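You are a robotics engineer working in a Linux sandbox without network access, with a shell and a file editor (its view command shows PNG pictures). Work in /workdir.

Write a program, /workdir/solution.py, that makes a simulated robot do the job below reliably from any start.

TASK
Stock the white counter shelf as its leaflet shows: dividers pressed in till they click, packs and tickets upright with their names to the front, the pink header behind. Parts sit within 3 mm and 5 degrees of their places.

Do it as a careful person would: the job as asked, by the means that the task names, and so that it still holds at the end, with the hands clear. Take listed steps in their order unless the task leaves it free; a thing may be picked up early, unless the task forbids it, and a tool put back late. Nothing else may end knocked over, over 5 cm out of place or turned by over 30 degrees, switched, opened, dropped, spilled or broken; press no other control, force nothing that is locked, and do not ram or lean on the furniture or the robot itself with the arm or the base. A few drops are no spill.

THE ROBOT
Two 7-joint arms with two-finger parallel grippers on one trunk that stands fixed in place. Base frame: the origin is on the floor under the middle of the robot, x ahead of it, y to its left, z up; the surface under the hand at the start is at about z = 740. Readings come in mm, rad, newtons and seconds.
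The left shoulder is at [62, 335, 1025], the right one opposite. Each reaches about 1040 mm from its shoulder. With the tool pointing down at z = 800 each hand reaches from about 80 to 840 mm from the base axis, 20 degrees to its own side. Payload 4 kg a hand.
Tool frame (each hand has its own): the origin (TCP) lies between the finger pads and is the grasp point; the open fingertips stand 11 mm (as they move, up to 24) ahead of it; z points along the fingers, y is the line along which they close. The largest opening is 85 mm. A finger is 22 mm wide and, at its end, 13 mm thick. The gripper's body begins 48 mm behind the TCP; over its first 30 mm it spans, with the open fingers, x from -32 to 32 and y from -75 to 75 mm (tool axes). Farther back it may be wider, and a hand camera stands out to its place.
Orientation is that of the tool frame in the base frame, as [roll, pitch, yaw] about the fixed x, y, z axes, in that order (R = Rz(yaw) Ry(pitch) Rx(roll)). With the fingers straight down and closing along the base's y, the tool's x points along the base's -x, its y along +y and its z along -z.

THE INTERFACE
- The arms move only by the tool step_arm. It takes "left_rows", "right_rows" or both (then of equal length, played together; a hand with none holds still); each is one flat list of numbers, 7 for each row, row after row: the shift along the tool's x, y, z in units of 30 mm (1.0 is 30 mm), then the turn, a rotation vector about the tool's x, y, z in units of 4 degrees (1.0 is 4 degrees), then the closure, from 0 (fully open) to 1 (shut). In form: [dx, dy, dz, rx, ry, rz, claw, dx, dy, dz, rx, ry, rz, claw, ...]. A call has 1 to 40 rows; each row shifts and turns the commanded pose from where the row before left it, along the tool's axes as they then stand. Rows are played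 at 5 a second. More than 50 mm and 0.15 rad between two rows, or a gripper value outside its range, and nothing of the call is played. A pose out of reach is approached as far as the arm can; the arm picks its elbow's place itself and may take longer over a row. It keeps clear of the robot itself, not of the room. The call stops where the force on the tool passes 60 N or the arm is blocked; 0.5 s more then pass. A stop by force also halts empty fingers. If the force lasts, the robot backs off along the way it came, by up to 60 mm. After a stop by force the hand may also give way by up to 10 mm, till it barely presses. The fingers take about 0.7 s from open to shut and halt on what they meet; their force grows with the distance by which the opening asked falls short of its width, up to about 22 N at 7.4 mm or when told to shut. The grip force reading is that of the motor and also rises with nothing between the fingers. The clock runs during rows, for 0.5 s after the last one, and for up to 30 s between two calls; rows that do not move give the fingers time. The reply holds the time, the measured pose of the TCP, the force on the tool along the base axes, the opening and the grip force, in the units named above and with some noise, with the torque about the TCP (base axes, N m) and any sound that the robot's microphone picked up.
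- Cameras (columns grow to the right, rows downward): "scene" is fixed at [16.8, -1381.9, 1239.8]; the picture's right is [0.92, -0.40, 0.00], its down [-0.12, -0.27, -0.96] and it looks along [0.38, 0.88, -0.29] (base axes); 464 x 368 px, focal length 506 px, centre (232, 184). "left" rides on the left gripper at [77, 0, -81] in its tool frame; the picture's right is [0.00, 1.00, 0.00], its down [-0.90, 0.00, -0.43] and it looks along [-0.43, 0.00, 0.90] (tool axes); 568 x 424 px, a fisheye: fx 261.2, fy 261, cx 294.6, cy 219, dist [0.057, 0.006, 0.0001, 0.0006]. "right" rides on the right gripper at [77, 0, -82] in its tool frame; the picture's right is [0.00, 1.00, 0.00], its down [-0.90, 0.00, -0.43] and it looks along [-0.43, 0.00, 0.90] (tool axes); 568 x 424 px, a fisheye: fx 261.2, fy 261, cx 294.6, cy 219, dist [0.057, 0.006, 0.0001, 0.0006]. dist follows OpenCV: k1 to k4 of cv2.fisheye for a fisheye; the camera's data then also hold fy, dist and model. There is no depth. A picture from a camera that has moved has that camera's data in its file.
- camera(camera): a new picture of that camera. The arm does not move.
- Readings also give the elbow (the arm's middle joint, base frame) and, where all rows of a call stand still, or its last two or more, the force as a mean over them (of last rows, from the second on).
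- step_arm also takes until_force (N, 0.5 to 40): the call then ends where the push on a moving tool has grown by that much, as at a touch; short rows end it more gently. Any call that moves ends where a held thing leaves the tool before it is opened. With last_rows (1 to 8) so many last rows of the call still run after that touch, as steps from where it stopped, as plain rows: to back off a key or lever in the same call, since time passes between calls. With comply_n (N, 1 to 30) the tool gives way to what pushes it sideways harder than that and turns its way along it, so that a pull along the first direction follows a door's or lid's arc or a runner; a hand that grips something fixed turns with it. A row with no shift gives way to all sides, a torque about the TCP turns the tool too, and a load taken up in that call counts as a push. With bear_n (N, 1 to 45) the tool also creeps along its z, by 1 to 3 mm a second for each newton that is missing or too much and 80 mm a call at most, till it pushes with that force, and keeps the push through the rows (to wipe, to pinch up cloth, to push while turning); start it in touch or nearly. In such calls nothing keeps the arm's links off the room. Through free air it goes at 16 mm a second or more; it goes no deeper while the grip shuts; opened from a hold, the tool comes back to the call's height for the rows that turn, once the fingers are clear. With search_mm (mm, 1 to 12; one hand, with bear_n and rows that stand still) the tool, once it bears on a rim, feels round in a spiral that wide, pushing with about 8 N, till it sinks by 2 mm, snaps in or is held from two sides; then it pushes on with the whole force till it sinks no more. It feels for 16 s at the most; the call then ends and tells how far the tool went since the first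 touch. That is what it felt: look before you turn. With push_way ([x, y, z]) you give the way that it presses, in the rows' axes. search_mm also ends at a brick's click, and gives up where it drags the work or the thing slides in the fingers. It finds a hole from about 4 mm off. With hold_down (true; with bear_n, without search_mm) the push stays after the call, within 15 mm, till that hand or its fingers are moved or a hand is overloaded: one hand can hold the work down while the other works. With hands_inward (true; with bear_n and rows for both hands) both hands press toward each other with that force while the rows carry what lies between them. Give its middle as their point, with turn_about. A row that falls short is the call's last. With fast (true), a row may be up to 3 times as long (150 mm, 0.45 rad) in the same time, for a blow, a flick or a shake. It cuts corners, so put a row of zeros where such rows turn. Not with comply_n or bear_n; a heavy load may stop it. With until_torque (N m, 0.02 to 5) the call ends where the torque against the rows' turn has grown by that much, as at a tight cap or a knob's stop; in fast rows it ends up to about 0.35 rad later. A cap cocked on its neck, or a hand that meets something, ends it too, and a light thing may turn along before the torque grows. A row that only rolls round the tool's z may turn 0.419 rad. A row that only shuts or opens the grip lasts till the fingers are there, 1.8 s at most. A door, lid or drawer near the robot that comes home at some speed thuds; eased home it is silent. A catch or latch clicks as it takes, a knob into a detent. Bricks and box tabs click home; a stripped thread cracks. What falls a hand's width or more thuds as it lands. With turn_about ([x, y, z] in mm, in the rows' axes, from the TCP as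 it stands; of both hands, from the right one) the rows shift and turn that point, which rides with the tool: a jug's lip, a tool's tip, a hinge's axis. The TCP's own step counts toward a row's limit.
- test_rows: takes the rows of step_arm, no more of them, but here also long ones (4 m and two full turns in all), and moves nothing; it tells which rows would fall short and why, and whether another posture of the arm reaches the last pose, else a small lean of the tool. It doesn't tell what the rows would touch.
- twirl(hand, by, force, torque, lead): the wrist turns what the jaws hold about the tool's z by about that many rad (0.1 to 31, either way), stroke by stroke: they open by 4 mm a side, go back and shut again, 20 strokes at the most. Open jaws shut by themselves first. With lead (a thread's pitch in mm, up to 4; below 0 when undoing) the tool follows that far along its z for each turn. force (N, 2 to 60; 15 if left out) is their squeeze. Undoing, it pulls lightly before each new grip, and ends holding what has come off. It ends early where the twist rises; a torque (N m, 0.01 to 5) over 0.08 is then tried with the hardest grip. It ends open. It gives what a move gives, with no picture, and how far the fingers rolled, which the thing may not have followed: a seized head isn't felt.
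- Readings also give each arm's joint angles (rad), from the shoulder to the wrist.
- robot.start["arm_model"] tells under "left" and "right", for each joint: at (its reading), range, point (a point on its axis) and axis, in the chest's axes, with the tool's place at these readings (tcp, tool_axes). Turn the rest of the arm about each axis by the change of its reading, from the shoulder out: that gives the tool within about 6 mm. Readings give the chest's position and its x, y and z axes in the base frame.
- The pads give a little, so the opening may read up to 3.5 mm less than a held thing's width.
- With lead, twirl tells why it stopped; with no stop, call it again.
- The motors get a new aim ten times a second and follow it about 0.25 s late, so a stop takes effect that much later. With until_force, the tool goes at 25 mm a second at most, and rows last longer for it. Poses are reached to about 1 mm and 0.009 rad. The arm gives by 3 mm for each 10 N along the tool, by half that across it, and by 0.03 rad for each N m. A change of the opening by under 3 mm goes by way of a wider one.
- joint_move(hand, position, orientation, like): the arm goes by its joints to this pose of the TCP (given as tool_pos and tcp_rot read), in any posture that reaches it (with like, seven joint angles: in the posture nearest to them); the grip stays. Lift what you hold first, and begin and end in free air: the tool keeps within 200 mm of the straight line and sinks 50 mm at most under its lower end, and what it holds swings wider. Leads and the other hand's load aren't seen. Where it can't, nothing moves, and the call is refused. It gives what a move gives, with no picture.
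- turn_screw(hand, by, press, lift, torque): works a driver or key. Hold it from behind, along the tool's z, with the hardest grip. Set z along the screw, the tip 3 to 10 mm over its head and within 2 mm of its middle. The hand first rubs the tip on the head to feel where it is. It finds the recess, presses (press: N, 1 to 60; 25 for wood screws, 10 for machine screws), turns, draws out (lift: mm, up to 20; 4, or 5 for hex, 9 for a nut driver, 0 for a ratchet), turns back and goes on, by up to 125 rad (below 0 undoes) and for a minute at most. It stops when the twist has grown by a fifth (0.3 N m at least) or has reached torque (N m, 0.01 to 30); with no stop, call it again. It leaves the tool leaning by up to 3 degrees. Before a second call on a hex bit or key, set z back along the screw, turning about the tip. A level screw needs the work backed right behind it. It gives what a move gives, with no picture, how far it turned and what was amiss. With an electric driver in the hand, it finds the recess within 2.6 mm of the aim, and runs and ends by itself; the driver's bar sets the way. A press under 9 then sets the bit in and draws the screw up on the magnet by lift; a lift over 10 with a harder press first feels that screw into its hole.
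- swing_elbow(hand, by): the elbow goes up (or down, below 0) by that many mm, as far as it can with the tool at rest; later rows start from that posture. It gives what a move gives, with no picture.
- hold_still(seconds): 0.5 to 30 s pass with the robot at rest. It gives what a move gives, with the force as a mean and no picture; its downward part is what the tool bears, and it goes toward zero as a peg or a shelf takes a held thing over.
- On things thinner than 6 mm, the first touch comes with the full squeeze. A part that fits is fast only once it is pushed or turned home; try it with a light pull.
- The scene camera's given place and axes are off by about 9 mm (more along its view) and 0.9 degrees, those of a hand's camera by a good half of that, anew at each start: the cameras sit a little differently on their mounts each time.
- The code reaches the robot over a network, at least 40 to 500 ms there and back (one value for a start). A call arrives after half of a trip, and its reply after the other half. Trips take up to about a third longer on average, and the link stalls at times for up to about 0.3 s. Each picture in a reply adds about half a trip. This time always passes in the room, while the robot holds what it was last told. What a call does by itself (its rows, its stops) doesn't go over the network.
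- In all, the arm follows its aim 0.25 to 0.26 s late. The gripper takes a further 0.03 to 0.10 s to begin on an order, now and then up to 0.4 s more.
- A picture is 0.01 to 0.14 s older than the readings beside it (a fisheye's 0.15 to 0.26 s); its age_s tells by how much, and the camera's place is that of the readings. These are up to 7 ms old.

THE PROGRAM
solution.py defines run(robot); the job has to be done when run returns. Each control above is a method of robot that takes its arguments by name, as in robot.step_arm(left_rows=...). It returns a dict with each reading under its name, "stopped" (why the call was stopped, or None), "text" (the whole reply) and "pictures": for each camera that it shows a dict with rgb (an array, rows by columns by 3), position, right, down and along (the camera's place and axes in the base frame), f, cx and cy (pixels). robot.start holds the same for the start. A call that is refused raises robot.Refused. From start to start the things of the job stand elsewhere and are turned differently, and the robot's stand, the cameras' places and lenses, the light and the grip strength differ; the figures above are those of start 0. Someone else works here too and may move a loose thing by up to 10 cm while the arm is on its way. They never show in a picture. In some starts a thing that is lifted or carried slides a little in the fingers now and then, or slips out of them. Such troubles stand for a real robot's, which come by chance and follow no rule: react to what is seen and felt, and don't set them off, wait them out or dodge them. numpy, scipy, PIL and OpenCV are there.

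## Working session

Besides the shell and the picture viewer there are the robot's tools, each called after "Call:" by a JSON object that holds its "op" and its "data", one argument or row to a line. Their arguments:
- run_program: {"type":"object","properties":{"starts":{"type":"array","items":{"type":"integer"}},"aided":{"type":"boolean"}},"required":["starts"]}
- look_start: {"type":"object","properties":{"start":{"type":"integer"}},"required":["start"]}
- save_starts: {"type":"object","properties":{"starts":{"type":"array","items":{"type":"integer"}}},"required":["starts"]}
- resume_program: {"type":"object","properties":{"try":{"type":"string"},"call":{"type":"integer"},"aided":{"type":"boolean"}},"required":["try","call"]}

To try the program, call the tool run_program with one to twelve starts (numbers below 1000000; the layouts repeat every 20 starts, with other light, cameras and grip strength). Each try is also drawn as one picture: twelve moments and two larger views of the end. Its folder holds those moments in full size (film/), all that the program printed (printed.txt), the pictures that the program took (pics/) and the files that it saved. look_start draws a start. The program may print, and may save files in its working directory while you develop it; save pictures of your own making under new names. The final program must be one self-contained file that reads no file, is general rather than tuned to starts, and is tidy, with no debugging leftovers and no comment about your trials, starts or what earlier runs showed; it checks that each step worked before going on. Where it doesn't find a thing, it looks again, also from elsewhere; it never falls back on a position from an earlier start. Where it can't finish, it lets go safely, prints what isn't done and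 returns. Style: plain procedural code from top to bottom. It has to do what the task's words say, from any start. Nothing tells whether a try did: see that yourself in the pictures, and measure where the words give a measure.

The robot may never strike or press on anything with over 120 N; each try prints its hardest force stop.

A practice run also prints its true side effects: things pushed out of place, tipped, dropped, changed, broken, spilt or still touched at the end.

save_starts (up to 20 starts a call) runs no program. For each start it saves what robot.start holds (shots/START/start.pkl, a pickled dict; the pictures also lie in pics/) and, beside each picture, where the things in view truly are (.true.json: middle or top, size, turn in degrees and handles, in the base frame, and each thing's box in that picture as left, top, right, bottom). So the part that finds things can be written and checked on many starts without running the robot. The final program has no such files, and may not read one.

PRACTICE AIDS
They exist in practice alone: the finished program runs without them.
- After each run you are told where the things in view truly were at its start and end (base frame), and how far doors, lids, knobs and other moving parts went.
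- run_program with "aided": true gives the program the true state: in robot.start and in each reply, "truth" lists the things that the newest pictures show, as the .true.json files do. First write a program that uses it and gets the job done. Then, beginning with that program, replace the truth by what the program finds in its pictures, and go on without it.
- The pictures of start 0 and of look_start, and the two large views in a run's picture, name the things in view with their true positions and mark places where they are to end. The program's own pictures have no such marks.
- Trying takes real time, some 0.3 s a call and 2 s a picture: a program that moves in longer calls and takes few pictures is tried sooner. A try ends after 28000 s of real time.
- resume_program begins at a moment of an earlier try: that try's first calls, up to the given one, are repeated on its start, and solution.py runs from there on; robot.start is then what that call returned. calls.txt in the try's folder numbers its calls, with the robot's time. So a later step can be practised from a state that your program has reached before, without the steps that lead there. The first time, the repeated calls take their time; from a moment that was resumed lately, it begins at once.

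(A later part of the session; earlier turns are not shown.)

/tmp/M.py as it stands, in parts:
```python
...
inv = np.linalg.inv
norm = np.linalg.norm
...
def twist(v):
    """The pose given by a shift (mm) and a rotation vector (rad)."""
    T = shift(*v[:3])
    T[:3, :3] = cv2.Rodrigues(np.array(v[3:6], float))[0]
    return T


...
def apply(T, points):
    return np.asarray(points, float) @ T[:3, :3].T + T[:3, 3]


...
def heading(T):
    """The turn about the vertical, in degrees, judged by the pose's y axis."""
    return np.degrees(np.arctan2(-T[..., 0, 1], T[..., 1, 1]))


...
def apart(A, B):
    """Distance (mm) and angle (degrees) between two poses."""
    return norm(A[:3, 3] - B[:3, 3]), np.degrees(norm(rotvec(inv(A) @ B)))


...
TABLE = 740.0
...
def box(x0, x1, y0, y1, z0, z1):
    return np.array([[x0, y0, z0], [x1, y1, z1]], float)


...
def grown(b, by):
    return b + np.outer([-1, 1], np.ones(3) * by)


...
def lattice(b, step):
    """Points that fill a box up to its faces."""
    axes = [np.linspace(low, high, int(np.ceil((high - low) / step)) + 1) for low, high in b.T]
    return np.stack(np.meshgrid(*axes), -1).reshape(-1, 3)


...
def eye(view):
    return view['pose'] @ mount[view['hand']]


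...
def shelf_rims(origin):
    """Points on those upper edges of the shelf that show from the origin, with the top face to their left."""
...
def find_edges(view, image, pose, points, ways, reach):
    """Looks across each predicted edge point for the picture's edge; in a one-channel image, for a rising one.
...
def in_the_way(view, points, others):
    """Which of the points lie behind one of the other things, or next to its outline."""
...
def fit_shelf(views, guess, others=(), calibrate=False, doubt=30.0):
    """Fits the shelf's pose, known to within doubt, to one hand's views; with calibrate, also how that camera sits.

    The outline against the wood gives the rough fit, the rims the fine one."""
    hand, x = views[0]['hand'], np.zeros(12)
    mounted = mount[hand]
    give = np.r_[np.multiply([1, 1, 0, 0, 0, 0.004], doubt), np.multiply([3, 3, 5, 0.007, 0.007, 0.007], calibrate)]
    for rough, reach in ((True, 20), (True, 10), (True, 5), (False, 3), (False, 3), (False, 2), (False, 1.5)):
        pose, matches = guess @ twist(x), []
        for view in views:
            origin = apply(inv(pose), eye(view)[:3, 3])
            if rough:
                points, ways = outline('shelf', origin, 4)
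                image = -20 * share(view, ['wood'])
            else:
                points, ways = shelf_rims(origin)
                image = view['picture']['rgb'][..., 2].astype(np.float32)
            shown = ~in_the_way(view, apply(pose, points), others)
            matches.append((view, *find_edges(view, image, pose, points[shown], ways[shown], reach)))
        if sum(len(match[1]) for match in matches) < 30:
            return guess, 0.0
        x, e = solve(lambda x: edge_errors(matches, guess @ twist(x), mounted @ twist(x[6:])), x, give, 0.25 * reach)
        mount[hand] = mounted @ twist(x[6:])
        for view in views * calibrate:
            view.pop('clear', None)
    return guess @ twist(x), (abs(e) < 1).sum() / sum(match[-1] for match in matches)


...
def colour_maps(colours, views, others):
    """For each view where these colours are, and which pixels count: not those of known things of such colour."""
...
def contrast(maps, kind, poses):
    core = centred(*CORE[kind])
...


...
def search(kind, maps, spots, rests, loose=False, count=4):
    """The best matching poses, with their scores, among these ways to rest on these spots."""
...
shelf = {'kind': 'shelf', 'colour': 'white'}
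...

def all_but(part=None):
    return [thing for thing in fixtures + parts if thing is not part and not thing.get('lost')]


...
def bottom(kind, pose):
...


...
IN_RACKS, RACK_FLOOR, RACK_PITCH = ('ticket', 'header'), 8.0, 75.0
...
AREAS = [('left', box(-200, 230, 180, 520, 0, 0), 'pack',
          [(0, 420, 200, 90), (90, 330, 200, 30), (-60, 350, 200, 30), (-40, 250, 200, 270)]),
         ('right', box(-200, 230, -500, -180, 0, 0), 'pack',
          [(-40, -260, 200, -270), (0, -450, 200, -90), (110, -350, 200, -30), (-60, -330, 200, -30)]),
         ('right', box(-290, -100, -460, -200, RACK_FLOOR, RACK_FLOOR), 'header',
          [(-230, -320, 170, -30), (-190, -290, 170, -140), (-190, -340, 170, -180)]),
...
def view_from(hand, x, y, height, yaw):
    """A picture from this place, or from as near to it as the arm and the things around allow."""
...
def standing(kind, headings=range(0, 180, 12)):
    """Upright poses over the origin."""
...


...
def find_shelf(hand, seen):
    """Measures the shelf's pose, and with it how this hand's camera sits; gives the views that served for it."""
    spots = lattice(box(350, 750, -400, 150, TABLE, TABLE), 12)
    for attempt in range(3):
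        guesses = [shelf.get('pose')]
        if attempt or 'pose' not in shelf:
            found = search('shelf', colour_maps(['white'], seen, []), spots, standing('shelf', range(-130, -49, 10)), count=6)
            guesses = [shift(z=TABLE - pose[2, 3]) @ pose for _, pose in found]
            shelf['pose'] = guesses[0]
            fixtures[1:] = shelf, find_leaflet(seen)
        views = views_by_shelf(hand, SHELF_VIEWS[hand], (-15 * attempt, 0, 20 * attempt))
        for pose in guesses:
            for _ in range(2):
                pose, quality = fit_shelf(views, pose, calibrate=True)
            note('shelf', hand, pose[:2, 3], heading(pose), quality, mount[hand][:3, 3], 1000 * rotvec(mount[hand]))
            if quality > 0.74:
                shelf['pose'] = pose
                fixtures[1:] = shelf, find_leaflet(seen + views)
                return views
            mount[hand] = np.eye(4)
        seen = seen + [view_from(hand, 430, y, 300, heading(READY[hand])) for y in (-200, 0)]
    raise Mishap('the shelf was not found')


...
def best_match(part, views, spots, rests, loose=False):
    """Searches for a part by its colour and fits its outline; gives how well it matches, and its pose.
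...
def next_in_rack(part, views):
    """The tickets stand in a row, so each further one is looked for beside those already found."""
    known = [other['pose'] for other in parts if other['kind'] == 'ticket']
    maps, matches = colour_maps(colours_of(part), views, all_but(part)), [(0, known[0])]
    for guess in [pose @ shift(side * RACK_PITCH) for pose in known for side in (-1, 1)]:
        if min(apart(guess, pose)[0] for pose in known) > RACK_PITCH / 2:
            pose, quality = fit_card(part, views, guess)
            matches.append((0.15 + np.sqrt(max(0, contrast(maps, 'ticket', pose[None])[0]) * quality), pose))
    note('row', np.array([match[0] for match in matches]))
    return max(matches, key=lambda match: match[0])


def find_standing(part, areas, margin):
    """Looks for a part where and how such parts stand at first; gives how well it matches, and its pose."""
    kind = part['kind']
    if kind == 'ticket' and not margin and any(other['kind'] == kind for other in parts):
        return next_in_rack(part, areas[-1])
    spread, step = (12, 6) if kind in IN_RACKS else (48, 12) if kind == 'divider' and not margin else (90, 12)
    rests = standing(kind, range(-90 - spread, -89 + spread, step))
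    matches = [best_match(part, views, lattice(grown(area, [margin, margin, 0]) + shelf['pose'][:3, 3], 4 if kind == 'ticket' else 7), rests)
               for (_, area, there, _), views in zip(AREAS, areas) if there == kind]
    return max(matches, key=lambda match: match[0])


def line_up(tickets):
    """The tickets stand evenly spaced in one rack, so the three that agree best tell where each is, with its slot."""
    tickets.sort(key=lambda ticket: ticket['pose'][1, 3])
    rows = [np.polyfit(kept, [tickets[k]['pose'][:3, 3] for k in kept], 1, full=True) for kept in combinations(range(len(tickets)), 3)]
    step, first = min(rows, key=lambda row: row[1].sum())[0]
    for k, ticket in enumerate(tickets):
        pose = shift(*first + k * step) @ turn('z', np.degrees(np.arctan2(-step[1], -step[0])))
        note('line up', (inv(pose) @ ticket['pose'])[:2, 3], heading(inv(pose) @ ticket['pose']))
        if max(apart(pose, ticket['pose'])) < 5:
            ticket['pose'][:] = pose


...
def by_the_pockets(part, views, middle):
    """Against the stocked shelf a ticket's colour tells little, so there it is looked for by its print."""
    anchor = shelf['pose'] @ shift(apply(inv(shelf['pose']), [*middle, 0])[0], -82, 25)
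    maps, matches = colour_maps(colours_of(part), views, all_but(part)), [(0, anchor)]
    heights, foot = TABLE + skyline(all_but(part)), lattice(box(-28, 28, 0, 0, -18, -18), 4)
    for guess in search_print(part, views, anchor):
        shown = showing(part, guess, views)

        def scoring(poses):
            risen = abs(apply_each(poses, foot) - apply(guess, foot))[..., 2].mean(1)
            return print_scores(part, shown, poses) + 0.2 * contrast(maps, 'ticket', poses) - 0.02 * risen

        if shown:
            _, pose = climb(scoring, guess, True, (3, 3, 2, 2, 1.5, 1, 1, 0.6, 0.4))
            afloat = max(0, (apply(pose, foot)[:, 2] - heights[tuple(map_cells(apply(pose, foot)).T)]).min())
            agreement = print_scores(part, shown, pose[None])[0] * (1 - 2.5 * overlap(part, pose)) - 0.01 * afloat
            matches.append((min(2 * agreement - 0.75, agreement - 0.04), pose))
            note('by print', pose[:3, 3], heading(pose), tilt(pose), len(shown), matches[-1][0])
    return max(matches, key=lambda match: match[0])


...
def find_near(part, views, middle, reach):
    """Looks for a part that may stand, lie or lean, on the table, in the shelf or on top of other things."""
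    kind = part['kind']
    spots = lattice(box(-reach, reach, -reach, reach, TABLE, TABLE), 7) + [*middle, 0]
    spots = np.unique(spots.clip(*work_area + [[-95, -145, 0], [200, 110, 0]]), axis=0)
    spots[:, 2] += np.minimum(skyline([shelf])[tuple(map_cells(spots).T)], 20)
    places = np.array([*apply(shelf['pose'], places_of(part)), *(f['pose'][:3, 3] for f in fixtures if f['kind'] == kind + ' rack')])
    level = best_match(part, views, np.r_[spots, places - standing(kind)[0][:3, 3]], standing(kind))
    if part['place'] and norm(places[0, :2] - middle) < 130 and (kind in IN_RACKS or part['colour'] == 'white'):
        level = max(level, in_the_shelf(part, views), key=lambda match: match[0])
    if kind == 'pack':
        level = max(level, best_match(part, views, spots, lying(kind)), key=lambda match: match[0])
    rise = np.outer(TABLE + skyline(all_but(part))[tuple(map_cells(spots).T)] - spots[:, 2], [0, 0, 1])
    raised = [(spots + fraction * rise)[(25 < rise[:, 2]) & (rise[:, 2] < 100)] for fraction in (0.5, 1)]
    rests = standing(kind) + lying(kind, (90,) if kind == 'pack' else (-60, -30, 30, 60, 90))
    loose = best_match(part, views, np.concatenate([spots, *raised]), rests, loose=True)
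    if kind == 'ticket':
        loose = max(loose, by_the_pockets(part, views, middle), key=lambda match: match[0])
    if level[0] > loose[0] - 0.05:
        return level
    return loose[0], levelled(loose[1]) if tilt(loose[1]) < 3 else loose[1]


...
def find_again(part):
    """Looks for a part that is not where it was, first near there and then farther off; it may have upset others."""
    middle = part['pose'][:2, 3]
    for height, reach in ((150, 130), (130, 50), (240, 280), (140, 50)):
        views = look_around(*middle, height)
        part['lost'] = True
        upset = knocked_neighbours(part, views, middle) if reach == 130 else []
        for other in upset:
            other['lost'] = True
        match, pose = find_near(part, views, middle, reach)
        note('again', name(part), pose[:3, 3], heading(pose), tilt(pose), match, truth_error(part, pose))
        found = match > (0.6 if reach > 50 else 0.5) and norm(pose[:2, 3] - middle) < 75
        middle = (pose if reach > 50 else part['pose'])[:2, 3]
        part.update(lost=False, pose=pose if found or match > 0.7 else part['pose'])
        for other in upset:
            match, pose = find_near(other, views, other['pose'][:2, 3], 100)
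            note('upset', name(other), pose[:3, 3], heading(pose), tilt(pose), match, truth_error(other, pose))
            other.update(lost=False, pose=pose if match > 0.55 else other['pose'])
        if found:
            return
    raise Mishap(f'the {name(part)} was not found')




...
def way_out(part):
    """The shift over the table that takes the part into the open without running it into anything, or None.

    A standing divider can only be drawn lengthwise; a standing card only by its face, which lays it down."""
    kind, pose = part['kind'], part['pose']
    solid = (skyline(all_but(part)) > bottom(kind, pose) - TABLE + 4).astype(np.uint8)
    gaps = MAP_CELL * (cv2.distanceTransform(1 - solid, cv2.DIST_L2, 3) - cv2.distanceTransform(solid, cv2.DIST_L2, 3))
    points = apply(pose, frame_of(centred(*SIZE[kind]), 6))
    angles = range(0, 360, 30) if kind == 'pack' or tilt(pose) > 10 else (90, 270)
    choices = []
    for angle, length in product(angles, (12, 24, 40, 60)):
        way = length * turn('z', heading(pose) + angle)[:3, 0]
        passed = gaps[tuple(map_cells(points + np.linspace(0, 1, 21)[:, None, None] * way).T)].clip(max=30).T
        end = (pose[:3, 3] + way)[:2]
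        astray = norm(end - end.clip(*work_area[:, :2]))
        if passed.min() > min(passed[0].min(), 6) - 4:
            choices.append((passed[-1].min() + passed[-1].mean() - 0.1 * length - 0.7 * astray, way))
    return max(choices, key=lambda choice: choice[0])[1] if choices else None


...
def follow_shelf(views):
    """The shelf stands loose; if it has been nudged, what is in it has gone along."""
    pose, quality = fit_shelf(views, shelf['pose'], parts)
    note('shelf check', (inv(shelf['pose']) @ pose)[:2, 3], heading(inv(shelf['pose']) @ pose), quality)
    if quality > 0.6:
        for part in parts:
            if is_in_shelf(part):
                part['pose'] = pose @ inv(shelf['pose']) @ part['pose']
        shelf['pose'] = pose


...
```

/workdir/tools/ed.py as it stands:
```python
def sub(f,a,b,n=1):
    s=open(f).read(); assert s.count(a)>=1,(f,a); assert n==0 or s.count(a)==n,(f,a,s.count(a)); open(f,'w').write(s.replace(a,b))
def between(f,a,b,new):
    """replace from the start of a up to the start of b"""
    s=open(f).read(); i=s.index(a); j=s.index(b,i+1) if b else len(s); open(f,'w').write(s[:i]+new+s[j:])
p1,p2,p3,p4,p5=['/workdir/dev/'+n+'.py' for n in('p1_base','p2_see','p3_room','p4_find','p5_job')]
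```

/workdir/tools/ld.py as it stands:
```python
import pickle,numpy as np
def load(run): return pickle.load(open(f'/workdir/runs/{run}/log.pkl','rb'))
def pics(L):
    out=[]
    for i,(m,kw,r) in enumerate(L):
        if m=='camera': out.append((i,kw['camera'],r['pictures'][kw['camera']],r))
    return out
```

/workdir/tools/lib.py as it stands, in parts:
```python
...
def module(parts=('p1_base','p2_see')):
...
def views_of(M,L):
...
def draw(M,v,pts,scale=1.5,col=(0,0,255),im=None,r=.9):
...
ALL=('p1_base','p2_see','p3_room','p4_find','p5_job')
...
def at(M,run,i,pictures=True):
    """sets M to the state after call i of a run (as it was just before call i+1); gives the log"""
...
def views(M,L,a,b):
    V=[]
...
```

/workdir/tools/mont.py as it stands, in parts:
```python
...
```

```bash
cd /workdir/tools; python - <<'E'
from ed import *
sub(p2,"""    for rough, reach in ((True, 20), (True, 10), (True, 5), (False, 3), (False, 3), (False, 2), (False, 1.5)):
        pose, matches = guess @ twist(x), []
        for view in views:
            origin = apply(inv(pose), eye(view)[:3, 3])
            if rough:""","""    for reach in (20, 10, 5) * (calibrate or doubt > 5) + (3, 3, 2, 1.5):
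        pose, matches = guess @ twist(x), []
        for view in views:
            origin = apply(inv(pose), eye(view)[:3, 3])
            if reach > 3:""")
E
cat > t66.py <<'E'
"""shelf checks: fixed, fine only, full"""
from lib import *
import re
M=module(ALL)
for run in sys.argv[1:]:
    S0=None;print(run)
    for l in open(f'/workdir/runs/{run}/notes.txt'):
        m=re.match(r'\[(\d+)\] shelf check',l)
        if not m: continue
        i=int(m[1]);L=at(M,run,i-1)
        cams=[j for j in range(i-9,i+1) if L[j][0]=='camera'];n=4 if len(cams)>=4 and cams[-1]-cams[-4]<=7 and abs(L[cams[-1]-1][2]['right_tool_pos'][2]-900)<3 else 2
        V=views(M,L,cams[-n],i)
        if S0 is None: S0=M.shelf['pose'].copy()
        t=[t for v in V for t in v['truth'] or [] if 'shelf' in t['name']]
        out=[]
        for d in (0.01,2,30):
            p,q=M.fit_shelf(V,S0,M.parts,doubt=d);o=M.inv(S0)@p;out.append('%5.2f %5.2f %5.2f q%.2f |'%(*o[:2,3],M.heading(o),q))
        print(i,n,*out,t and (t[0]['centre'],t[0]['yaw']),flush=True)
E
export OMP_NUM_THREADS=1; (python t66.py 027_start98 025_start77 > /tmp/a.txt &  python t66.py 025_start74 025_start78 > /tmp/b.txt; wait); cat /tmp/a.txt /tmp/b.txt
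```

```text
027_start98
95 2 -0.00  0.01 -0.00 q0.87 |  0.02  0.19 -0.07 q0.87 | -0.00  0.12 -0.04 q0.87 | ([513.0, -107.0, 785.0], -90.0)
117 2 -0.00  0.01 -0.00 q0.88 | -0.32  0.10 -0.04 q0.88 | -0.32  0.10 -0.04 q0.88 | ([513.0, -107.0, 785.0], -90.0)
148 2 -0.00 -0.00  0.00 q0.88 | -0.19 -0.01  0.00 q0.88 | -0.18 -0.01  0.00 q0.88 | ([513.0, -107.0, 785.0], -90.0)
176 2 -0.00 -0.01  0.00 q0.90 | -0.22 -0.14  0.03 q0.90 | -0.22 -0.14  0.03 q0.90 | ([513.0, -107.0, 785.0], -90.0)
202 2 -0.00 -0.02  0.00 q0.92 | -0.10 -0.23  0.04 q0.92 | -0.10 -0.23  0.04 q0.92 | ([513.0, -107.0, 785.0], -90.0)
252 2 -0.00 -0.01 -0.00 q0.91 | -0.04 -0.19 -0.02 q0.93 | -0.04 -0.19 -0.02 q0.92 | ([513.0, -107.0, 785.0], -90.0)
276 2 -0.00 -0.01 -0.00 q0.92 | -0.02 -0.22 -0.05 q0.93 | -0.02 -0.22 -0.05 q0.93 | ([513.0, -107.0, 785.0], -90.0)
303 2 -0.00  0.00 -0.00 q0.84 | -0.12  0.01 -0.05 q0.84 | -0.11  0.01 -0.05 q0.84 | ([513.0, -107.0, 785.0], -90.0)
328 2 -0.00 -0.01  0.00 q0.77 | -0.22 -0.21 -0.01 q0.77 | -0.22 -0.21 -0.01 q0.77 | ([513.0, -107.0, 785.0], -90.0)
356 2 -0.00 -0.00 -0.00 q0.68 | -0.22 -0.16 -0.12 q0.66 | -2.46 -6.64  2.04 q0.39 | ([513.0, -107.0, 785.0], -90.0)
418 2 -0.00 -0.01  0.00 q0.53 |  0.18 -1.13 -0.32 q0.62 |  0.22 -1.20 -0.33 q0.61 | ([513.0, -107.0, 785.0], -90.0)
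438 2 -0.00  0.00  0.00 q0.71 | -0.35  0.06  0.04 q0.72 | -0.36  0.07  0.04 q0.72 | ([513.0, -107.0, 785.0], -90.0)
456 2 -0.00 -0.00  0.00 q0.68 | -0.70 -0.14  0.02 q0.69 | -0.71 -0.14  0.02 q0.69 | ([513.0, -107.0, 785.0], -90.0)
478 2 -0.00  0.00  0.00 q0.66 | -0.54  0.08  0.04 q0.67 | -3.12 -5.80  2.09 q0.33 | ([513.0, -107.0, 785.0], -90.0)
500 2 -0.00  0.00 -0.00 q0.65 | -0.33  0.11  0.01 q0.67 | -0.34  0.11  0.01 q0.67 | ([513.0, -107.0, 785.0], -90.0)
521 2 -0.00 -0.00 -0.00 q0.74 |  0.04 -0.20 -0.06 q0.73 |  0.03 -0.20 -0.06 q0.73 | ([513.0, -107.0, 785.0], -90.0)
529 4  0.00 -0.00  0.00 q0.57 |  0.07 -0.25 -0.03 q0.53 |  0.41 -0.99 -0.43 q0.52 | ([513.0, -107.0, 785.0], -90.0)
025_start77
125 2 -0.00 -0.00 -0.00 q0.82 | -0.25 -0.06 -0.01 q0.82 | -0.26 -0.06 -0.01 q0.82 | ([568.0, -106.0, 785.0], -93.0)
145 2 -0.00 -0.01 -0.00 q0.78 | -0.40 -0.13 -0.03 q0.81 | -0.39 -0.13 -0.03 q0.81 | ([567.0, -106.0, 785.0], -93.0)
171 2 -0.00 -0.01  0.00 q0.81 | -0.22 -0.14  0.02 q0.83 | -0.23 -0.14  0.02 q0.83 | ([567.0, -106.0, 785.0], -93.0)
198 2 -0.00 -0.01  0.00 q0.82 | -0.27 -0.21  0.04 q0.84 | -0.26 -0.21  0.04 q0.84 | ([567.0, -106.0, 785.0], -93.0)
220 2 -0.00 -0.01 -0.00 q0.79 | -0.12 -0.17  0.01 q0.78 | -0.12 -0.17  0.01 q0.78 | ([567.0, -106.0, 785.0], -93.0)
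245 2 -0.00 -0.00  0.00 q0.81 | -0.41 -0.03  0.02 q0.81 | -0.41 -0.03  0.02 q0.81 | ([567.0, -106.0, 785.0], -93.0)
276 2 -0.00 -0.01 -0.00 q0.82 | -0.19 -0.27 -0.00 q0.82 | -0.20 -0.27 -0.00 q0.81 | ([567.0, -106.0, 785.0], -93.0)
305 2 -0.00 -0.01 -0.00 q0.77 | -0.27 -0.18  0.00 q0.79 | -0.27 -0.17  0.00 q0.79 | ([567.0, -106.0, 785.0], -93.0)
355 2 -0.00 -0.01  0.00 q0.68 | -0.21 -0.30 -0.02 q0.71 | -0.21 -0.30 -0.02 q0.71 | ([567.0, -106.0, 785.0], -93.0)
382 2 -0.00 -0.01 -0.00 q0.64 | -0.15 -0.45 -0.13 q0.71 | -0.15 -0.45 -0.13 q0.71 | ([567.0, -106.0, 785.0], -93.0)
393 2 -0.00 -0.00 -0.00 q0.65 | -0.23 -0.25 -0.12 q0.70 | -0.22 -0.25 -0.12 q0.70 | ([567.0, -106.0, 785.0], -93.0)
432 2 -0.00 -0.01  0.00 q0.52 | -0.19 -0.91 -0.13 q0.68 | -0.15 -0.98 -0.17 q0.68 | ([567.0, -106.0, 785.0], -93.0)
452 2 -0.00 -0.01  0.00 q0.65 | -0.67 -0.21  0.00 q0.67 | -0.67 -0.20  0.01 q0.67 | ([567.0, -106.0, 785.0], -93.0)
566 2 -0.00 -0.00  0.00 q0.52 | -0.45 -0.47 -0.15 q0.52 | -0.43 -0.55 -0.19 q0.52 | ([567.0, -106.0, 785.0], -93.0)
589 2 -0.00 -0.00 -0.00 q0.63 | -0.38 -0.16 -0.08 q0.63 | -0.38 -0.15 -0.08 q0.63 | ([567.0, -106.0, 785.0], -93.0)
673 2 -0.00  0.00  0.00 q0.57 | -0.67  0.05  0.03 q0.59 | -0.66  0.05  0.03 q0.60 | ([567.0, -106.0, 785.0], -93.0)
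723 2 -0.00  0.00 -0.00 q0.40 |  0.04 -0.89 -0.46 q0.42 |  0.18 -1.34 -0.61 q0.43 | ([567.0, -106.0, 785.0], -93.0)
747 2 -0.00 -0.00  0.00 q0.75 | -0.20 -0.20 -0.01 q0.75 | -0.23 -0.20 -0.01 q0.75 | ([567.0, -106.0, 785.0], -93.0)
762 4 -0.00 -0.00 -0.00 q0.37 | -0.13 -2.24 -0.04 q0.54 | -0.13 -2.24 -0.04 q0.54 | ([567.0, -106.0, 785.0], -93.0)
766 2 -0.00 -0.00 -0.00 q0.34 | -0.25 -1.81 -0.09 q0.50 | -0.27 -1.83 -0.08 q0.50 | ([567.0, -106.0, 785.0], -93.0)
781 2 -0.00 -0.00  0.00 q0.38 | -0.17 -1.92 -0.11 q0.50 | -0.19 -1.96 -0.09 q0.51 | ([567.0, -106.0, 785.0], -93.0)
785 2 -0.00 -0.01 -0.00 q0.59 | -0.21 -0.33 -0.06 q0.65 | -0.20 -0.37 -0.08 q0.66 | ([567.0, -106.0, 785.0], -93.0)
793 4 -0.00 -0.00  0.00 q0.35 | -0.23 -2.33 -0.04 q0.56 | -0.22 -2.33 -0.04 q0.56 | ([567.0, -106.0, 785.0], -93.0)
797 2 -0.00 -0.01 -0.00 q0.57 | -0.53 -0.42 -0.07 q0.64 | -0.51 -0.45 -0.09 q0.64 | ([567.0, -106.0, 785.0], -93.0)
805 4 -0.00 -0.00 -0.00 q0.37 | -0.33 -2.37 -0.05 q0.54 | -0.34 -2.38 -0.05 q0.55 | ([567.0, -106.0, 785.0], -93.0)
809 2 -0.00 -0.01 -0.00 q0.59 | -0.29 -0.41 -0.06 q0.65 | -0.29 -0.43 -0.06 q0.65 | ([567.0, -106.0, 785.0], -93.0)
025_start74
100 2 -0.00  0.01  0.00 q0.88 | -0.39  0.27  0.00 q0.90 | -0.40  0.27  0.00 q0.90 | ([624.0, -102.0, 785.0], -90.0)
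139 2 -0.00  0.01  0.00 q0.87 | -0.25  0.37  0.03 q0.90 | -0.25  0.37  0.03 q0.90 | ([623.0, -102.0, 785.0], -90.0)
162 2 -0.00  0.01  0.00 q0.92 | -0.08  0.30  0.04 q0.93 | -0.08  0.30  0.04 q0.93 | ([624.0, -102.0, 785.0], -90.0)
185 2 -0.00  0.00  0.00 q0.97 | -0.28  0.10  0.07 q0.96 | -0.29  0.10  0.07 q0.96 | ([624.0, -102.0, 785.0], -90.0)
212 2 -0.00  0.00 -0.00 q0.91 | -0.19  0.08 -0.07 q0.91 | -0.18  0.08 -0.07 q0.91 | ([624.0, -102.0, 785.0], -90.0)
235 2 -0.00 -0.01  0.00 q0.93 | -0.20 -0.11  0.05 q0.95 | -0.20 -0.12  0.05 q0.95 | ([624.0, -102.0, 785.0], -90.0)
262 2 -0.00  0.00  0.00 q0.94 | -0.03  0.05  0.03 q0.93 | -0.03  0.05  0.03 q0.93 | ([624.0, -102.0, 785.0], -90.0)
288 2 -0.00  0.00  0.00 q0.89 | -0.05  0.12  0.04 q0.89 | -0.05  0.12  0.04 q0.89 | ([624.0, -102.0, 785.0], -90.0)
298 2  0.00  0.01  0.00 q0.89 |  0.00  0.24  0.03 q0.90 | -0.00  0.24  0.03 q0.90 | ([624.0, -102.0, 785.0], -90.0)
326 2 -0.00 -0.00 -0.00 q0.89 | -0.12 -0.02 -0.00 q0.88 | -0.12 -0.02 -0.00 q0.88 | ([624.0, -102.0, 785.0], -90.0)
357 2 -0.00 -0.01 -0.00 q0.86 | -0.28 -0.21 -0.03 q0.85 | -0.28 -0.21 -0.03 q0.85 | ([624.0, -102.0, 785.0], -90.0)
399 2 -0.00  0.00  0.00 q0.86 | -0.28  0.02  0.04 q0.85 | -0.28  0.02  0.04 q0.85 | ([624.0, -102.0, 785.0], -90.0)
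511 2 -0.00  0.00 -0.00 q0.89 | -0.22  0.19  0.03 q0.91 | -0.22  0.19  0.03 q0.90 | ([624.0, -102.0, 785.0], -90.0)
550 2 -0.00  0.00 -0.00 q0.66 | -0.56  0.40  0.04 q0.75 | -0.56  0.39  0.04 q0.75 | ([624.0, -102.0, 785.0], -90.0)
573 2 -0.00  0.00 -0.00 q0.86 | -0.51  0.05 -0.01 q0.87 | -0.52  0.05 -0.01 q0.87 | ([624.0, -102.0, 785.0], -90.0)
596 2 -0.00  0.00 -0.00 q0.65 | -0.25  0.46  0.04 q0.70 | -0.26  0.47  0.05 q0.70 | ([624.0, -102.0, 785.0], -90.0)
618 2 -0.00 -0.00  0.00 q0.77 | -0.11 -0.05  0.00 q0.76 | -0.11 -0.05  0.00 q0.76 | ([624.0, -102.0, 785.0], -90.0)
633 4 -0.00 -0.00 -0.00 q0.53 | -0.59 -0.95  0.29 q0.63 | -0.59 -0.98  0.30 q0.63 | ([624.0, -102.0, 785.0], -90.0)
637 2 -0.00  0.00 -0.00 q0.55 | -0.48 -0.13 -0.03 q0.57 | -0.49 -0.13 -0.02 q0.56 | ([624.0, -102.0, 785.0], -90.0)
650 2 -0.00  0.00 -0.00 q0.55 | -0.53 -0.15 -0.11 q0.58 | -0.55 -0.12 -0.09 q0.58 | ([624.0, -102.0, 785.0], -90.0)
654 2 -0.00 -0.00 -0.00 q0.81 | -0.31 -0.10 -0.02 q0.87 | -0.31 -0.10 -0.01 q0.87 | ([624.0, -102.0, 785.0], -90.0)
662 4 -0.00 -0.00 -0.00 q0.53 | -0.50 -0.82  0.23 q0.58 | -0.52 -0.84  0.24 q0.58 | ([624.0, -102.0, 785.0], -90.0)
666 2 -0.00 -0.01 -0.00 q0.81 | -0.14 -0.19 -0.05 q0.88 | -0.15 -0.19 -0.05 q0.89 | ([624.0, -102.0, 785.0], -90.0)
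674 4 -0.00 -0.00 -0.00 q0.55 | -0.32 -0.89  0.16 q0.61 | -0.34 -0.94  0.19 q0.61 | ([624.0, -102.0, 785.0], -90.0)
678 2 -0.00 -0.01 -0.00 q0.76 | -0.25 -0.30 -0.01 q0.85 | -0.26 -0.30 -0.01 q0.85 | ([624.0, -102.0, 785.0], -90.0)
025_start78
84 2  0.00  0.01  0.00 q0.85 |  0.12  0.25 -0.00 q0.83 |  0.12  0.25  0.00 q0.83 | ([513.0, -107.0, 785.0], -90.0)
116 2 -0.00  0.00 -0.00 q0.84 | -0.12  0.10  0.00 q0.83 | -0.11  0.09  0.00 q0.83 | ([513.0, -107.0, 785.0], -90.0)
207 2 -0.00 -0.01  0.00 q0.85 | -0.01 -0.19  0.02 q0.88 | -0.01 -0.19  0.02 q0.87 | ([513.0, -107.0, 785.0], -90.0)
234 2  0.00 -0.02  0.00 q0.91 |  0.04 -0.34  0.02 q0.95 |  0.04 -0.34  0.02 q0.95 | ([513.0, -107.0, 785.0], -90.0)
273 2 -0.00 -0.01  0.00 q0.96 | -0.04 -0.11 -0.00 q0.95 | -0.04 -0.11 -0.00 q0.95 | ([513.0, -107.0, 785.0], -90.0)
298 2  0.00 -0.01 -0.00 q0.94 |  0.03 -0.04 -0.07 q0.92 |  0.03 -0.05 -0.07 q0.92 | ([513.0, -107.0, 785.0], -90.0)
321 2  0.00  0.00 -0.00 q0.84 |  0.20  0.03 -0.03 q0.83 |  0.20  0.03 -0.03 q0.83 | ([513.0, -107.0, 785.0], -90.0)
349 2 -0.00  0.00  0.00 q0.81 | -0.23  0.11  0.01 q0.82 | -0.23  0.11  0.01 q0.82 | ([513.0, -107.0, 785.0], -90.0)
375 2 -0.00 -0.01  0.00 q0.75 | -0.05 -0.23  0.02 q0.77 | -0.06 -0.23  0.02 q0.76 | ([513.0, -107.0, 785.0], -90.0)
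403 2 -0.00 -0.00 -0.00 q0.70 |  0.14 -0.09 -0.15 q0.71 |  0.14 -0.10 -0.15 q0.71 | ([513.0, -107.0, 785.0], -90.0)
448 2 -0.00 -0.01  0.00 q0.60 | -0.10 -0.61 -0.06 q0.70 | -0.10 -0.61 -0.07 q0.69 | ([513.0, -107.0, 785.0], -90.0)
464 2  0.00 -0.00  0.00 q0.68 |  0.04 -0.04  0.00 q0.67 |  0.03 -0.04  0.00 q0.68 | ([513.0, -107.0, 785.0], -90.0)
507 2 -0.00 -0.00 -0.00 q0.54 | -0.38 -0.22 -0.12 q0.55 | -0.37 -0.23 -0.12 q0.54 | ([513.0, -107.0, 785.0], -90.0)
525 2 -0.00  0.00  0.00 q0.59 | -0.65  0.02  0.03 q0.60 | -0.66  0.03  0.03 q0.59 | ([513.0, -107.0, 785.0], -90.0)
545 2 -0.00  0.00 -0.00 q0.54 | -0.33  0.04 -0.04 q0.56 | -0.34  0.07 -0.04 q0.56 | ([513.0, -107.0, 785.0], -90.0)
580 2  0.00  0.00  0.00 q0.59 |  0.02  0.13  0.04 q0.62 |  0.00  0.13  0.04 q0.62 | ([513.0, -107.0, 785.0], -90.0)
595 4 -0.00  0.00 -0.00 q0.35 |  0.01 -1.94 -0.05 q0.59 |  0.01 -1.94 -0.05 q0.59 | ([513.0, -107.0, 785.0], -90.0)
599 2 -0.00 -0.00 -0.00 q0.41 |  0.11 -1.30 -0.15 q0.47 |  0.10 -1.32 -0.15 q0.48 | ([513.0, -107.0, 785.0], -90.0)
612 2 -0.00 -0.00 -0.00 q0.43 |  0.45 -1.17 -0.27 q0.51 |  0.26 -1.46 -0.13 q0.47 | ([513.0, -107.0, 785.0], -90.0)
616 2  0.00 -0.00 -0.00 q0.79 |  0.06 -0.10 -0.02 q0.82 |  0.06 -0.10 -0.02 q0.82 | ([513.0, -107.0, 785.0], -90.0)
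627 2  0.00 -0.01 -0.00 q0.73 |  0.16 -0.23 -0.02 q0.81 |  0.16 -0.23 -0.02 q0.81 | ([513.0, -107.0, 785.0], -90.0)
635 4  0.00  0.00  0.00 q0.39 |  0.15 -1.95 -0.05 q0.60 |  0.15 -1.95 -0.05 q0.59 | ([513.0, -107.0, 785.0], -90.0)
639 2 -0.00 -0.01 -0.00 q0.73 |  0.00 -0.21 -0.07 q0.80 | -0.01 -0.21 -0.07 q0.80 | ([513.0, -107.0, 785.0], -90.0)
647 4 -0.00 -0.00 -0.00 q0.37 | -0.04 -2.05 -0.06 q0.60 | -0.04 -2.05 -0.06 q0.60 | ([513.0, -107.0, 785.0], -90.0)
651 2 -0.00 -0.01 -0.00 q0.71 | -0.08 -0.30 -0.04 q0.80 | -0.08 -0.30 -0.04 q0.80 | ([513.0, -107.0, 785.0], -90.0)
```

```bash
cd /workdir; grep "^\[762\]" runs/025_start77/notes.txt | grep -v fits | cut -c1-150; grep "^\[595\]" runs/025_start78/notes.txt | grep -v fits | cut -c1-150;  grep "^\[529\]" runs/027_start98/notes.txt | grep -v fits | cut -c1-150; cd tools; cat > t67.py <<'E'
from lib import *
M=module(ALL);run=sys.argv[1];i=int(sys.argv[2]);L=at(M,run,i-1)
cams=[j for j in range(i-9,i+1) if L[j][0]=='camera'];V=views(M,L,cams[-4],i);ims=[]
for v in V[1:3]:
    S=M.shelf['pose'];o=M.apply(M.inv(S),M.eye(v)[:3,3]);pts,ways=M.shelf_rims(o);sh=~M.in_the_way(v,M.apply(S,pts),M.parts)
    p,px,ac,n=M.find_edges(v,v['picture']['rgb'][...,2].astype(np.float32),S,pts[sh],ways[sh],2)
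    im=draw(M,v,M.apply(S,pts[sh]),scale=3);im=draw(M,v,px,scale=3,im=im,col=(0,255,0));ims.append(im[250:900])
cv2.imwrite('/workdir/view/a.png',np.vstack(ims))
E
python t67.py 025_start77 762
```

```text
[762] shelf check [0.1, -2.04] -0.03 0.54
[762] measure white pack [0.56, -0.65, 0.0] [0.0, 0.0, -0.46] 0.85 TRUE T[1.4, 0.1, 0.2] y-0 t0
[762] measure yellow pack [-0.72, -0.34, 0.0] [0.0, 0.0, 0.21] 0.91 TRUE T[0.5, 0.0, 0.2] y-0 t0
[762] measure blue pack [-0.57, -0.8, 0.0] [0.0, 0.0, -0.22] 0.93 TRUE T[-0.4, -0.2, 0.2] y-0 t0
[762] measure black pack [-0.63, -0.05, 0.0] [0.0, 0.0, -0.08] 0.73 TRUE T[0.8, -0.2, 0.2] y-0 t0
[762] measure white pack [-0.94, 0.18, 0.0] [0.0, 0.0, -0.02] 0.89 TRUE T[0.4, 0.1, 0.2] y-0 t0
[762] measure yellow pack [-2.13, -5.63, 0.0] [0.0, 0.0, 0.45] 0.69 TRUE T[-1.2, -5.1, 0.2] y-0 t0
[762] measure blue pack [-0.68, -0.32, 0.0] [0.0, 0.0, 0.14] 0.82 TRUE T[0.7, -0.1, 0.2] y-0 t0
[762] measure black pack [-0.0, 0.0, 0.0] [0.0, 0.0, 0.0] 0.0 TRUE T[-0.2, -0.2, 0.2] y-0 t0
[762] measure pink header [-0.17, 0.83, -0.01] [-1.69, -0.0, 0.06] 0.98 TRUE T[0.6, -0.5, 0.0] y-0 t0
[762] measure white ticket [-0.42, -0.12, -0.0] [-0.91, 0.0, 0.42] 0.8999999761581421 TRUE T[-0.3, -0.0, 0.0] y-0 t0
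[762] measure blue ticket [-0.45, -0.07, -0.0] [-0.97, 0.0, -0.25] 0.9300000071525574 TRUE T[-0.1, 0.8, 0.0] y-1 t0
[762] measure black ticket [-0.53, -0.26, -0.0] [0.73, 0.0, 1.3] 0.8600000143051147 TRUE T[0.1, 0.7, 0.0] y1 t0
[762] measure yellow ticket [-0.42, -0.13, -0.0] [-0.56, 0.0, 0.29] 0.8999999761581421 TRUE T[-0.1, -0.1, 0.0] y-0 t0
[595] shelf check [-0.01, -2.07] -0.09 0.59
[595] measure white pack [-0.33, -0.15, 0.0] [0.0, 0.0, 0.21] 0.89 TRUE T[0.8, -0.8, 0.2] y1 t0
[595] measure yellow pack [0.95, -1.29, 0.0] [0.0, 0.0, 0.02] 0.82 TRUE T[1.3, -1.6, 0.2] y-0 t0
[595] measure blue pack [-1.41, 0.28, 0.0] [0.0, 0.0, -0.64] 0.88 TRUE T[-0.2, -0.4, 0.2] y-0 t0
[595] measure black pack [-1.78, -0.41, 0.0] [0.0, 0.0, -0.18] 0.68 TRUE T[-0.7, -0.2, 0.2] y-0 t0
[595] measure white pack [0.41, 0.28, 0.0] [0.0, 0.0, -0.68] 0.81 TRUE T[1.3, 0.2, 0.2] y-0 t0
[595] measure yellow pack [-1.64, -0.16, 0.0] [0.0, 0.0, 0.69] 0.88 TRUE T[-0.2, -0.6, 0.2] y-0 t0
[595] measure blue pack [-0.82, -4.23, 0.0] [0.0, 0.0, -0.27] 0.91 TRUE T[-0.7, -4.4, 0.2] y-0 t0
[595] measure black pack [0.0, 0.0, 0.0] [0.0, 0.0, -0.0] 0.0 TRUE T[-1.2, -0.2, 0.2] y-0 t0
[595] measure pink header [-0.21, 0.91, -0.01] [-1.74, -0.0, 0.07] 0.69 TRUE T[0.1, -1.0, 0.0] y-0 t0
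[595] measure white ticket [-0.63, 0.11, -0.0] [-0.8, -0.0, 0.13] 0.9599999785423279 TRUE T[-0.0, 0.2, 0.0] y-0 t0
[595] measure blue ticket [-0.41, -0.69, -0.0] [-0.84, -0.0, 0.03] 0.8799999952316284 TRUE T[-0.0, -0.4, 0.0] y-0 t0
[595] measure black ticket [-0.47, -0.29, -0.0] [0.48, 0.0, 0.47] 0.9200000166893005 TRUE T[-0.0, -0.2, 0.0] y-0 t0
[595] measure yellow ticket [-0.33, -0.15, -0.0] [-1.11, -0.0, -0.23] 0.8999999761581421 TRUE T[-0.0, -0.6, 0.0] y-0 t0
[529] shelf check [0.37, -0.8] -0.37 0.53
[529] measure white pack [-0.55, 0.17, 0.0] [0.0, 0.0, 0.27] 0.76 TRUE T[-0.6, 0.1, 0.2] y-0 t0
[529] measure yellow pack [0.7, -0.21, 0.0] [0.0, 0.0, 0.41] 0.59 TRUE T[0.4, -0.6, 0.2] y-0 t0
[529] measure blue pack [-1.68, 0.47, 0.0] [0.0, 0.0, -0.37] 0.79 TRUE T[-1.2, 0.7, 0.2] y-0 t0
[529] measure black pack [0.2, -0.24, 0.0] [0.0, 0.0, 0.12] 0.76 TRUE T[0.4, -1.0, 0.2] y1 t0
[529] measure white pack [-1.49, 0.14, 0.0] [0.0, 0.0, 0.15] 0.8 TRUE T[-1.2, 0.1, 0.2] y1 t0
[529] measure yellow pack [-0.05, 0.57, 0.0] [0.0, 0.0, 0.57] 0.72 TRUE T[0.8, -0.6, 0.2] y-0 t0
[529] measure blue pack [0.69, 0.3, 0.0] [0.0, 0.0, -0.53] 0.86 TRUE T[0.4, 0.7, 0.2] y-0 t0
[529] measure black pack [0.05, -0.07, 0.0] [0.0, 0.0, -0.34] 0.79 TRUE T[-0.2, -0.0, 0.2] y1 t0
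[529] measure pink header [0.28, 0.79, -0.01] [-1.74, -0.01, 0.28] 0.83 TRUE T[0.1, -1.0, 0.0] y-0 t0
[529] measure white ticket [-0.13, -0.05, -0.01] [-1.46, -0.0, -0.32] 0.9300000071525574 TRUE T[-1.0, 0.1, 0.0] y-0 t0
[529] measure blue ticket [0.69, -0.1, -0.01] [-1.55, -0.0, 0.38] 0.8199999928474426 TRUE T[0.0, -0.3, 0.0] y-0 t0
[529] measure black ticket [-0.01, -0.14, -0.0] [-0.08, -0.0, 0.2] 0.9200000166893005 TRUE T[-0.9, -0.0, 0.0] y-0 t0
[529] measure yellow ticket [-0.24, -0.31, -0.01] [-1.55, -0.0, -0.56] 0.8899999856948853 TRUE T[-1.0, -0.6, 0.0] y-0 t0
```

View /workdir/view/a.png

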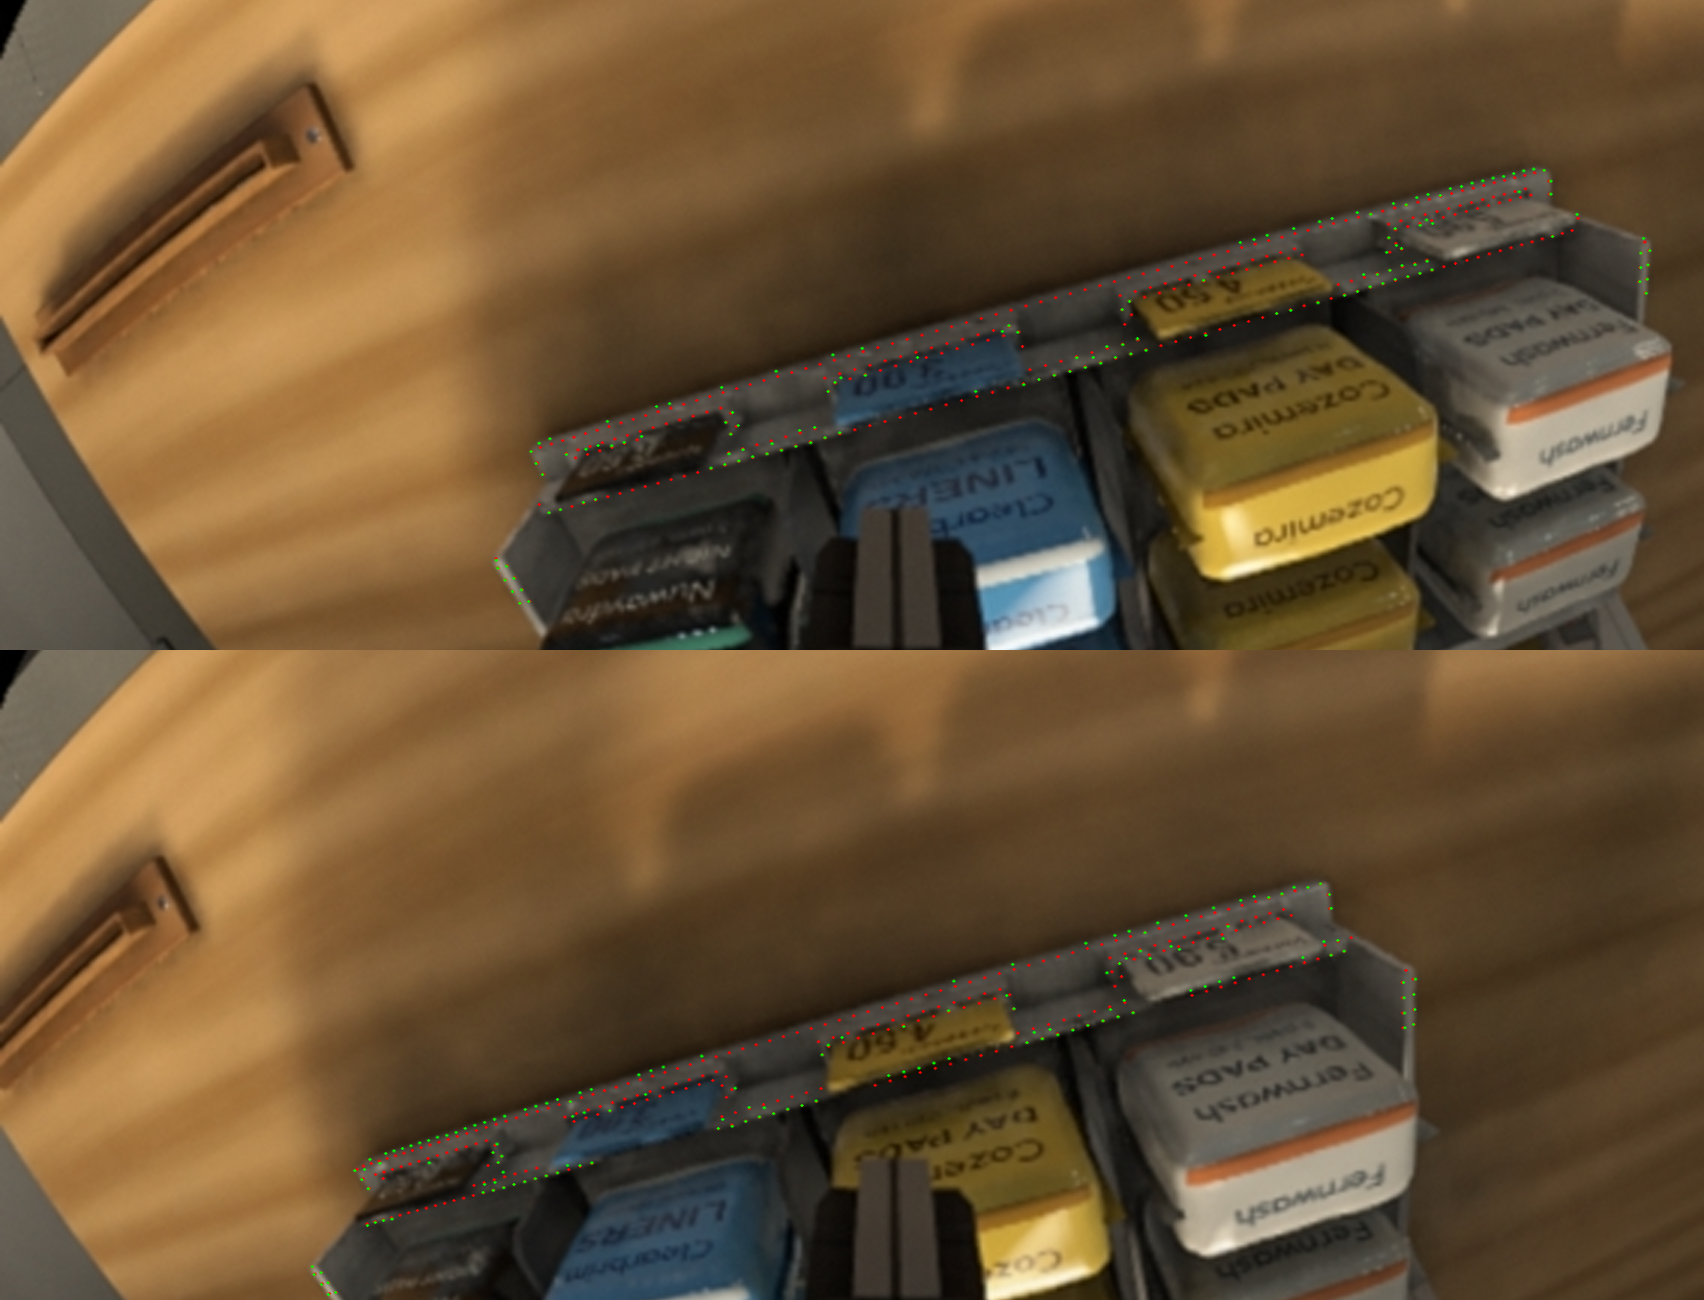

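```bash
cd /workdir/tools; python - <<'E'
from ed import *
sub(p5,'''    """The shelf stands loose; if it has been nudged, what is in it has gone along."""
    pose, quality = fit_shelf(views, shelf['pose'], parts)
''','''    """The shelf stands loose; if it has been nudged, what is in it has gone along. A small shift takes a good fit to tell."""
    pose, quality = max((fit_shelf(views, shelf['pose'], parts, doubt=doubt) for doubt in (2, 30)), key=lambda fit: fit[1])
''')
sub(p5,"    if quality > 0.6:\n        for part in parts:","    if quality > (0.55 if apart(pose, shelf['pose'])[0] > 3.5 else 0.72):\n        for part in parts:")
sub(p4,"seen = seen + [view_from(hand, 430","seen = seen + views + [view_from(hand, 430")
sub(p4,"0.15 + np.sqrt(max(0, contrast(maps, 'ticket', pose[None])[0]) * quality), pose","0.2 + (contrast(maps, 'ticket', pose[None])[0] + quality) / 2, pose")
between(p4,"    kind = part['kind']\n    if kind == 'ticket' and not margin","def line_up","""    kind = part['kind']
    matches = [next_in_rack(part, areas[-1])] if kind == 'ticket' and any(other['kind'] == kind for other in parts) else []
    spread, step = (12, 6) if kind in IN_RACKS else (48, 12) if kind == 'divider' and not margin else (90, 12)
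    rests = standing(kind, range(-90 - spread, -89 + spread, step))
    for (_, area, there, _), views in zip(AREAS, areas) if margin or not matches else []:
        if there == kind:
            spots = lattice(grown(area, [margin, margin, 0]) + shelf['pose'][:3, 3], 4 if kind == 'ticket' else 7)
            matches.append(best_match(part, views, spots, rests))
    return max(matches, key=lambda match: match[0])


""")
# bounds
sub(p3,"def all_but(part=None):",'''def in_bounds(points):
    """The nearest points on that stretch of the table which belongs to this job."""
    return np.clip(points, *work_area + [[-95, -145, 0], [200, 110, 0]])


def all_but(part=None):''')
sub(p4,"""    spots = lattice(box(-reach, reach, -reach, reach, TABLE, TABLE), 7) + [*middle, 0]
    spots = np.unique(spots.clip(*work_area + [[-95, -145, 0], [200, 110, 0]]), axis=0)
""","""    spots = np.unique(in_bounds(lattice(box(-reach, reach, -reach, reach, 0, 0), 7) + [*middle, TABLE]), axis=0)
""")
sub(p4,"""        if shown:
            _, pose = climb""","""        if shown and norm((guess[:3, 3] - in_bounds(guess[:3, 3]))[:2]) < 30:
            _, pose = climb""")
sub(p4,"middle = (pose if reach > 50 else part['pose'])[:2, 3]","middle = in_bounds((pose if reach > 50 else part['pose'])[:3, 3])[:2]")
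sub(p5,"> bottom(kind, pose) - TABLE + 4).astype","> max(0, bottom(kind, pose) - TABLE) + 4).astype")
E
cat > t68.py <<'E'
"""shelf search with the close views added"""
from lib import *
M=module(ALL)
for run in sys.argv[1:]:
    L=load(run);V=views_of(M,L[:14]);t=[t for t in L[0][2]['truth'] if 'shelf' in t['name']][0]
    spots=M.lattice(M.box(350,750,-400,150,740,740),12)
    for vs in (V[:2],V[:5]):
        f=M.search('shelf',M.colour_maps(['white'],vs,[]),spots,M.standing('shelf',range(-130,-49,10)),count=6)
        print(run,len(vs),[('%.2f'%s,(p[:2,3]-t['centre'][:2]).round().tolist(),round(M.heading(p)-t['yaw'])) for s,p in f[:3]])
E
python t68.py 027_start98 027_start93 022_start17 022_start5 024_start67 025_start76 025_start73
```

```text
027_start98 2 [('0.50', [-49.0, 4.0], 1), ('0.47', [-44.0, 20.0], 2), ('0.47', [-44.0, 19.0], 2)]
027_start98 5 [('0.52', [4.0, 16.0], -5), ('0.50', [-6.0, -1.0], 2), ('0.49', [-7.0, 15.0], -8)]
027_start93 2 [('0.59', [-3.0, 1.0], -4), ('0.59', [-49.0, 8.0], -1), ('0.59', [-49.0, 9.0], -1)]
027_start93 5 [('0.60', [2.0, 3.0], -2), ('0.60', [1.0, 4.0], -3), ('0.59', [1.0, 6.0], -2)]
022_start17 2 [('0.58', [-56.0, 7.0], -1), ('0.58', [-56.0, 7.0], -1), ('0.50', [-7.0, 24.0], -1)]
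022_start17 5 [('0.57', [-9.0, 4.0], -1), ('0.56', [-7.0, 21.0], -1), ('0.50', [-56.0, 7.0], -1)]
022_start5 2 [('0.54', [-61.0, 21.0], 1), ('0.54', [-61.0, 21.0], 1), ('0.50', [-13.0, 24.0], 1)]
022_start5 5 [('0.55', [-9.0, 14.0], -3), ('0.55', [-9.0, 14.0], -3), ('0.54', [-9.0, 13.0], -3)]
024_start67 2 [('0.60', [-38.0, 18.0], 0), ('0.60', [-39.0, 18.0], 0), ('0.59', [-39.0, 17.0], 1)]
024_start67 5 [('0.59', [-1.0, 11.0], -1), ('0.59', [-0.0, 11.0], -1), ('0.58', [-1.0, 11.0], -1)]
025_start76 2 [('0.44', [-40.0, 19.0], 1), ('0.44', [-44.0, 20.0], -1), ('0.43', [-2.0, 6.0], 19)]
025_start76 5 [('0.54', [-6.0, 21.0], 0), ('0.54', [-6.0, 21.0], 0), ('0.52', [-6.0, 13.0], 0)]
025_start73 2 [('0.61', [-42.0, 4.0], 0), ('0.54', [-2.0, -1.0], -5), ('0.53', [-4.0, -3.0], -2)]
025_start73 5 [('0.57', [-1.0, 3.0], -1), ('0.57', [-2.0, 2.0], -1), ('0.57', [-1.0, 3.0], 0)]
```

```bash
cd /workdir/tools; export OMP_NUM_THREADS=1; python t63.py 027_start99 027_start98 025_start70 025_start73 025_start76 024_start61 024_start62
```

```text
Traceback (most recent call last):
  File "/workdir/tools/t63.py", line 19, in <module>
    row.append(best[1])
               ~~~~^^^
TypeError: 'NoneType' object is not subscriptable
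```

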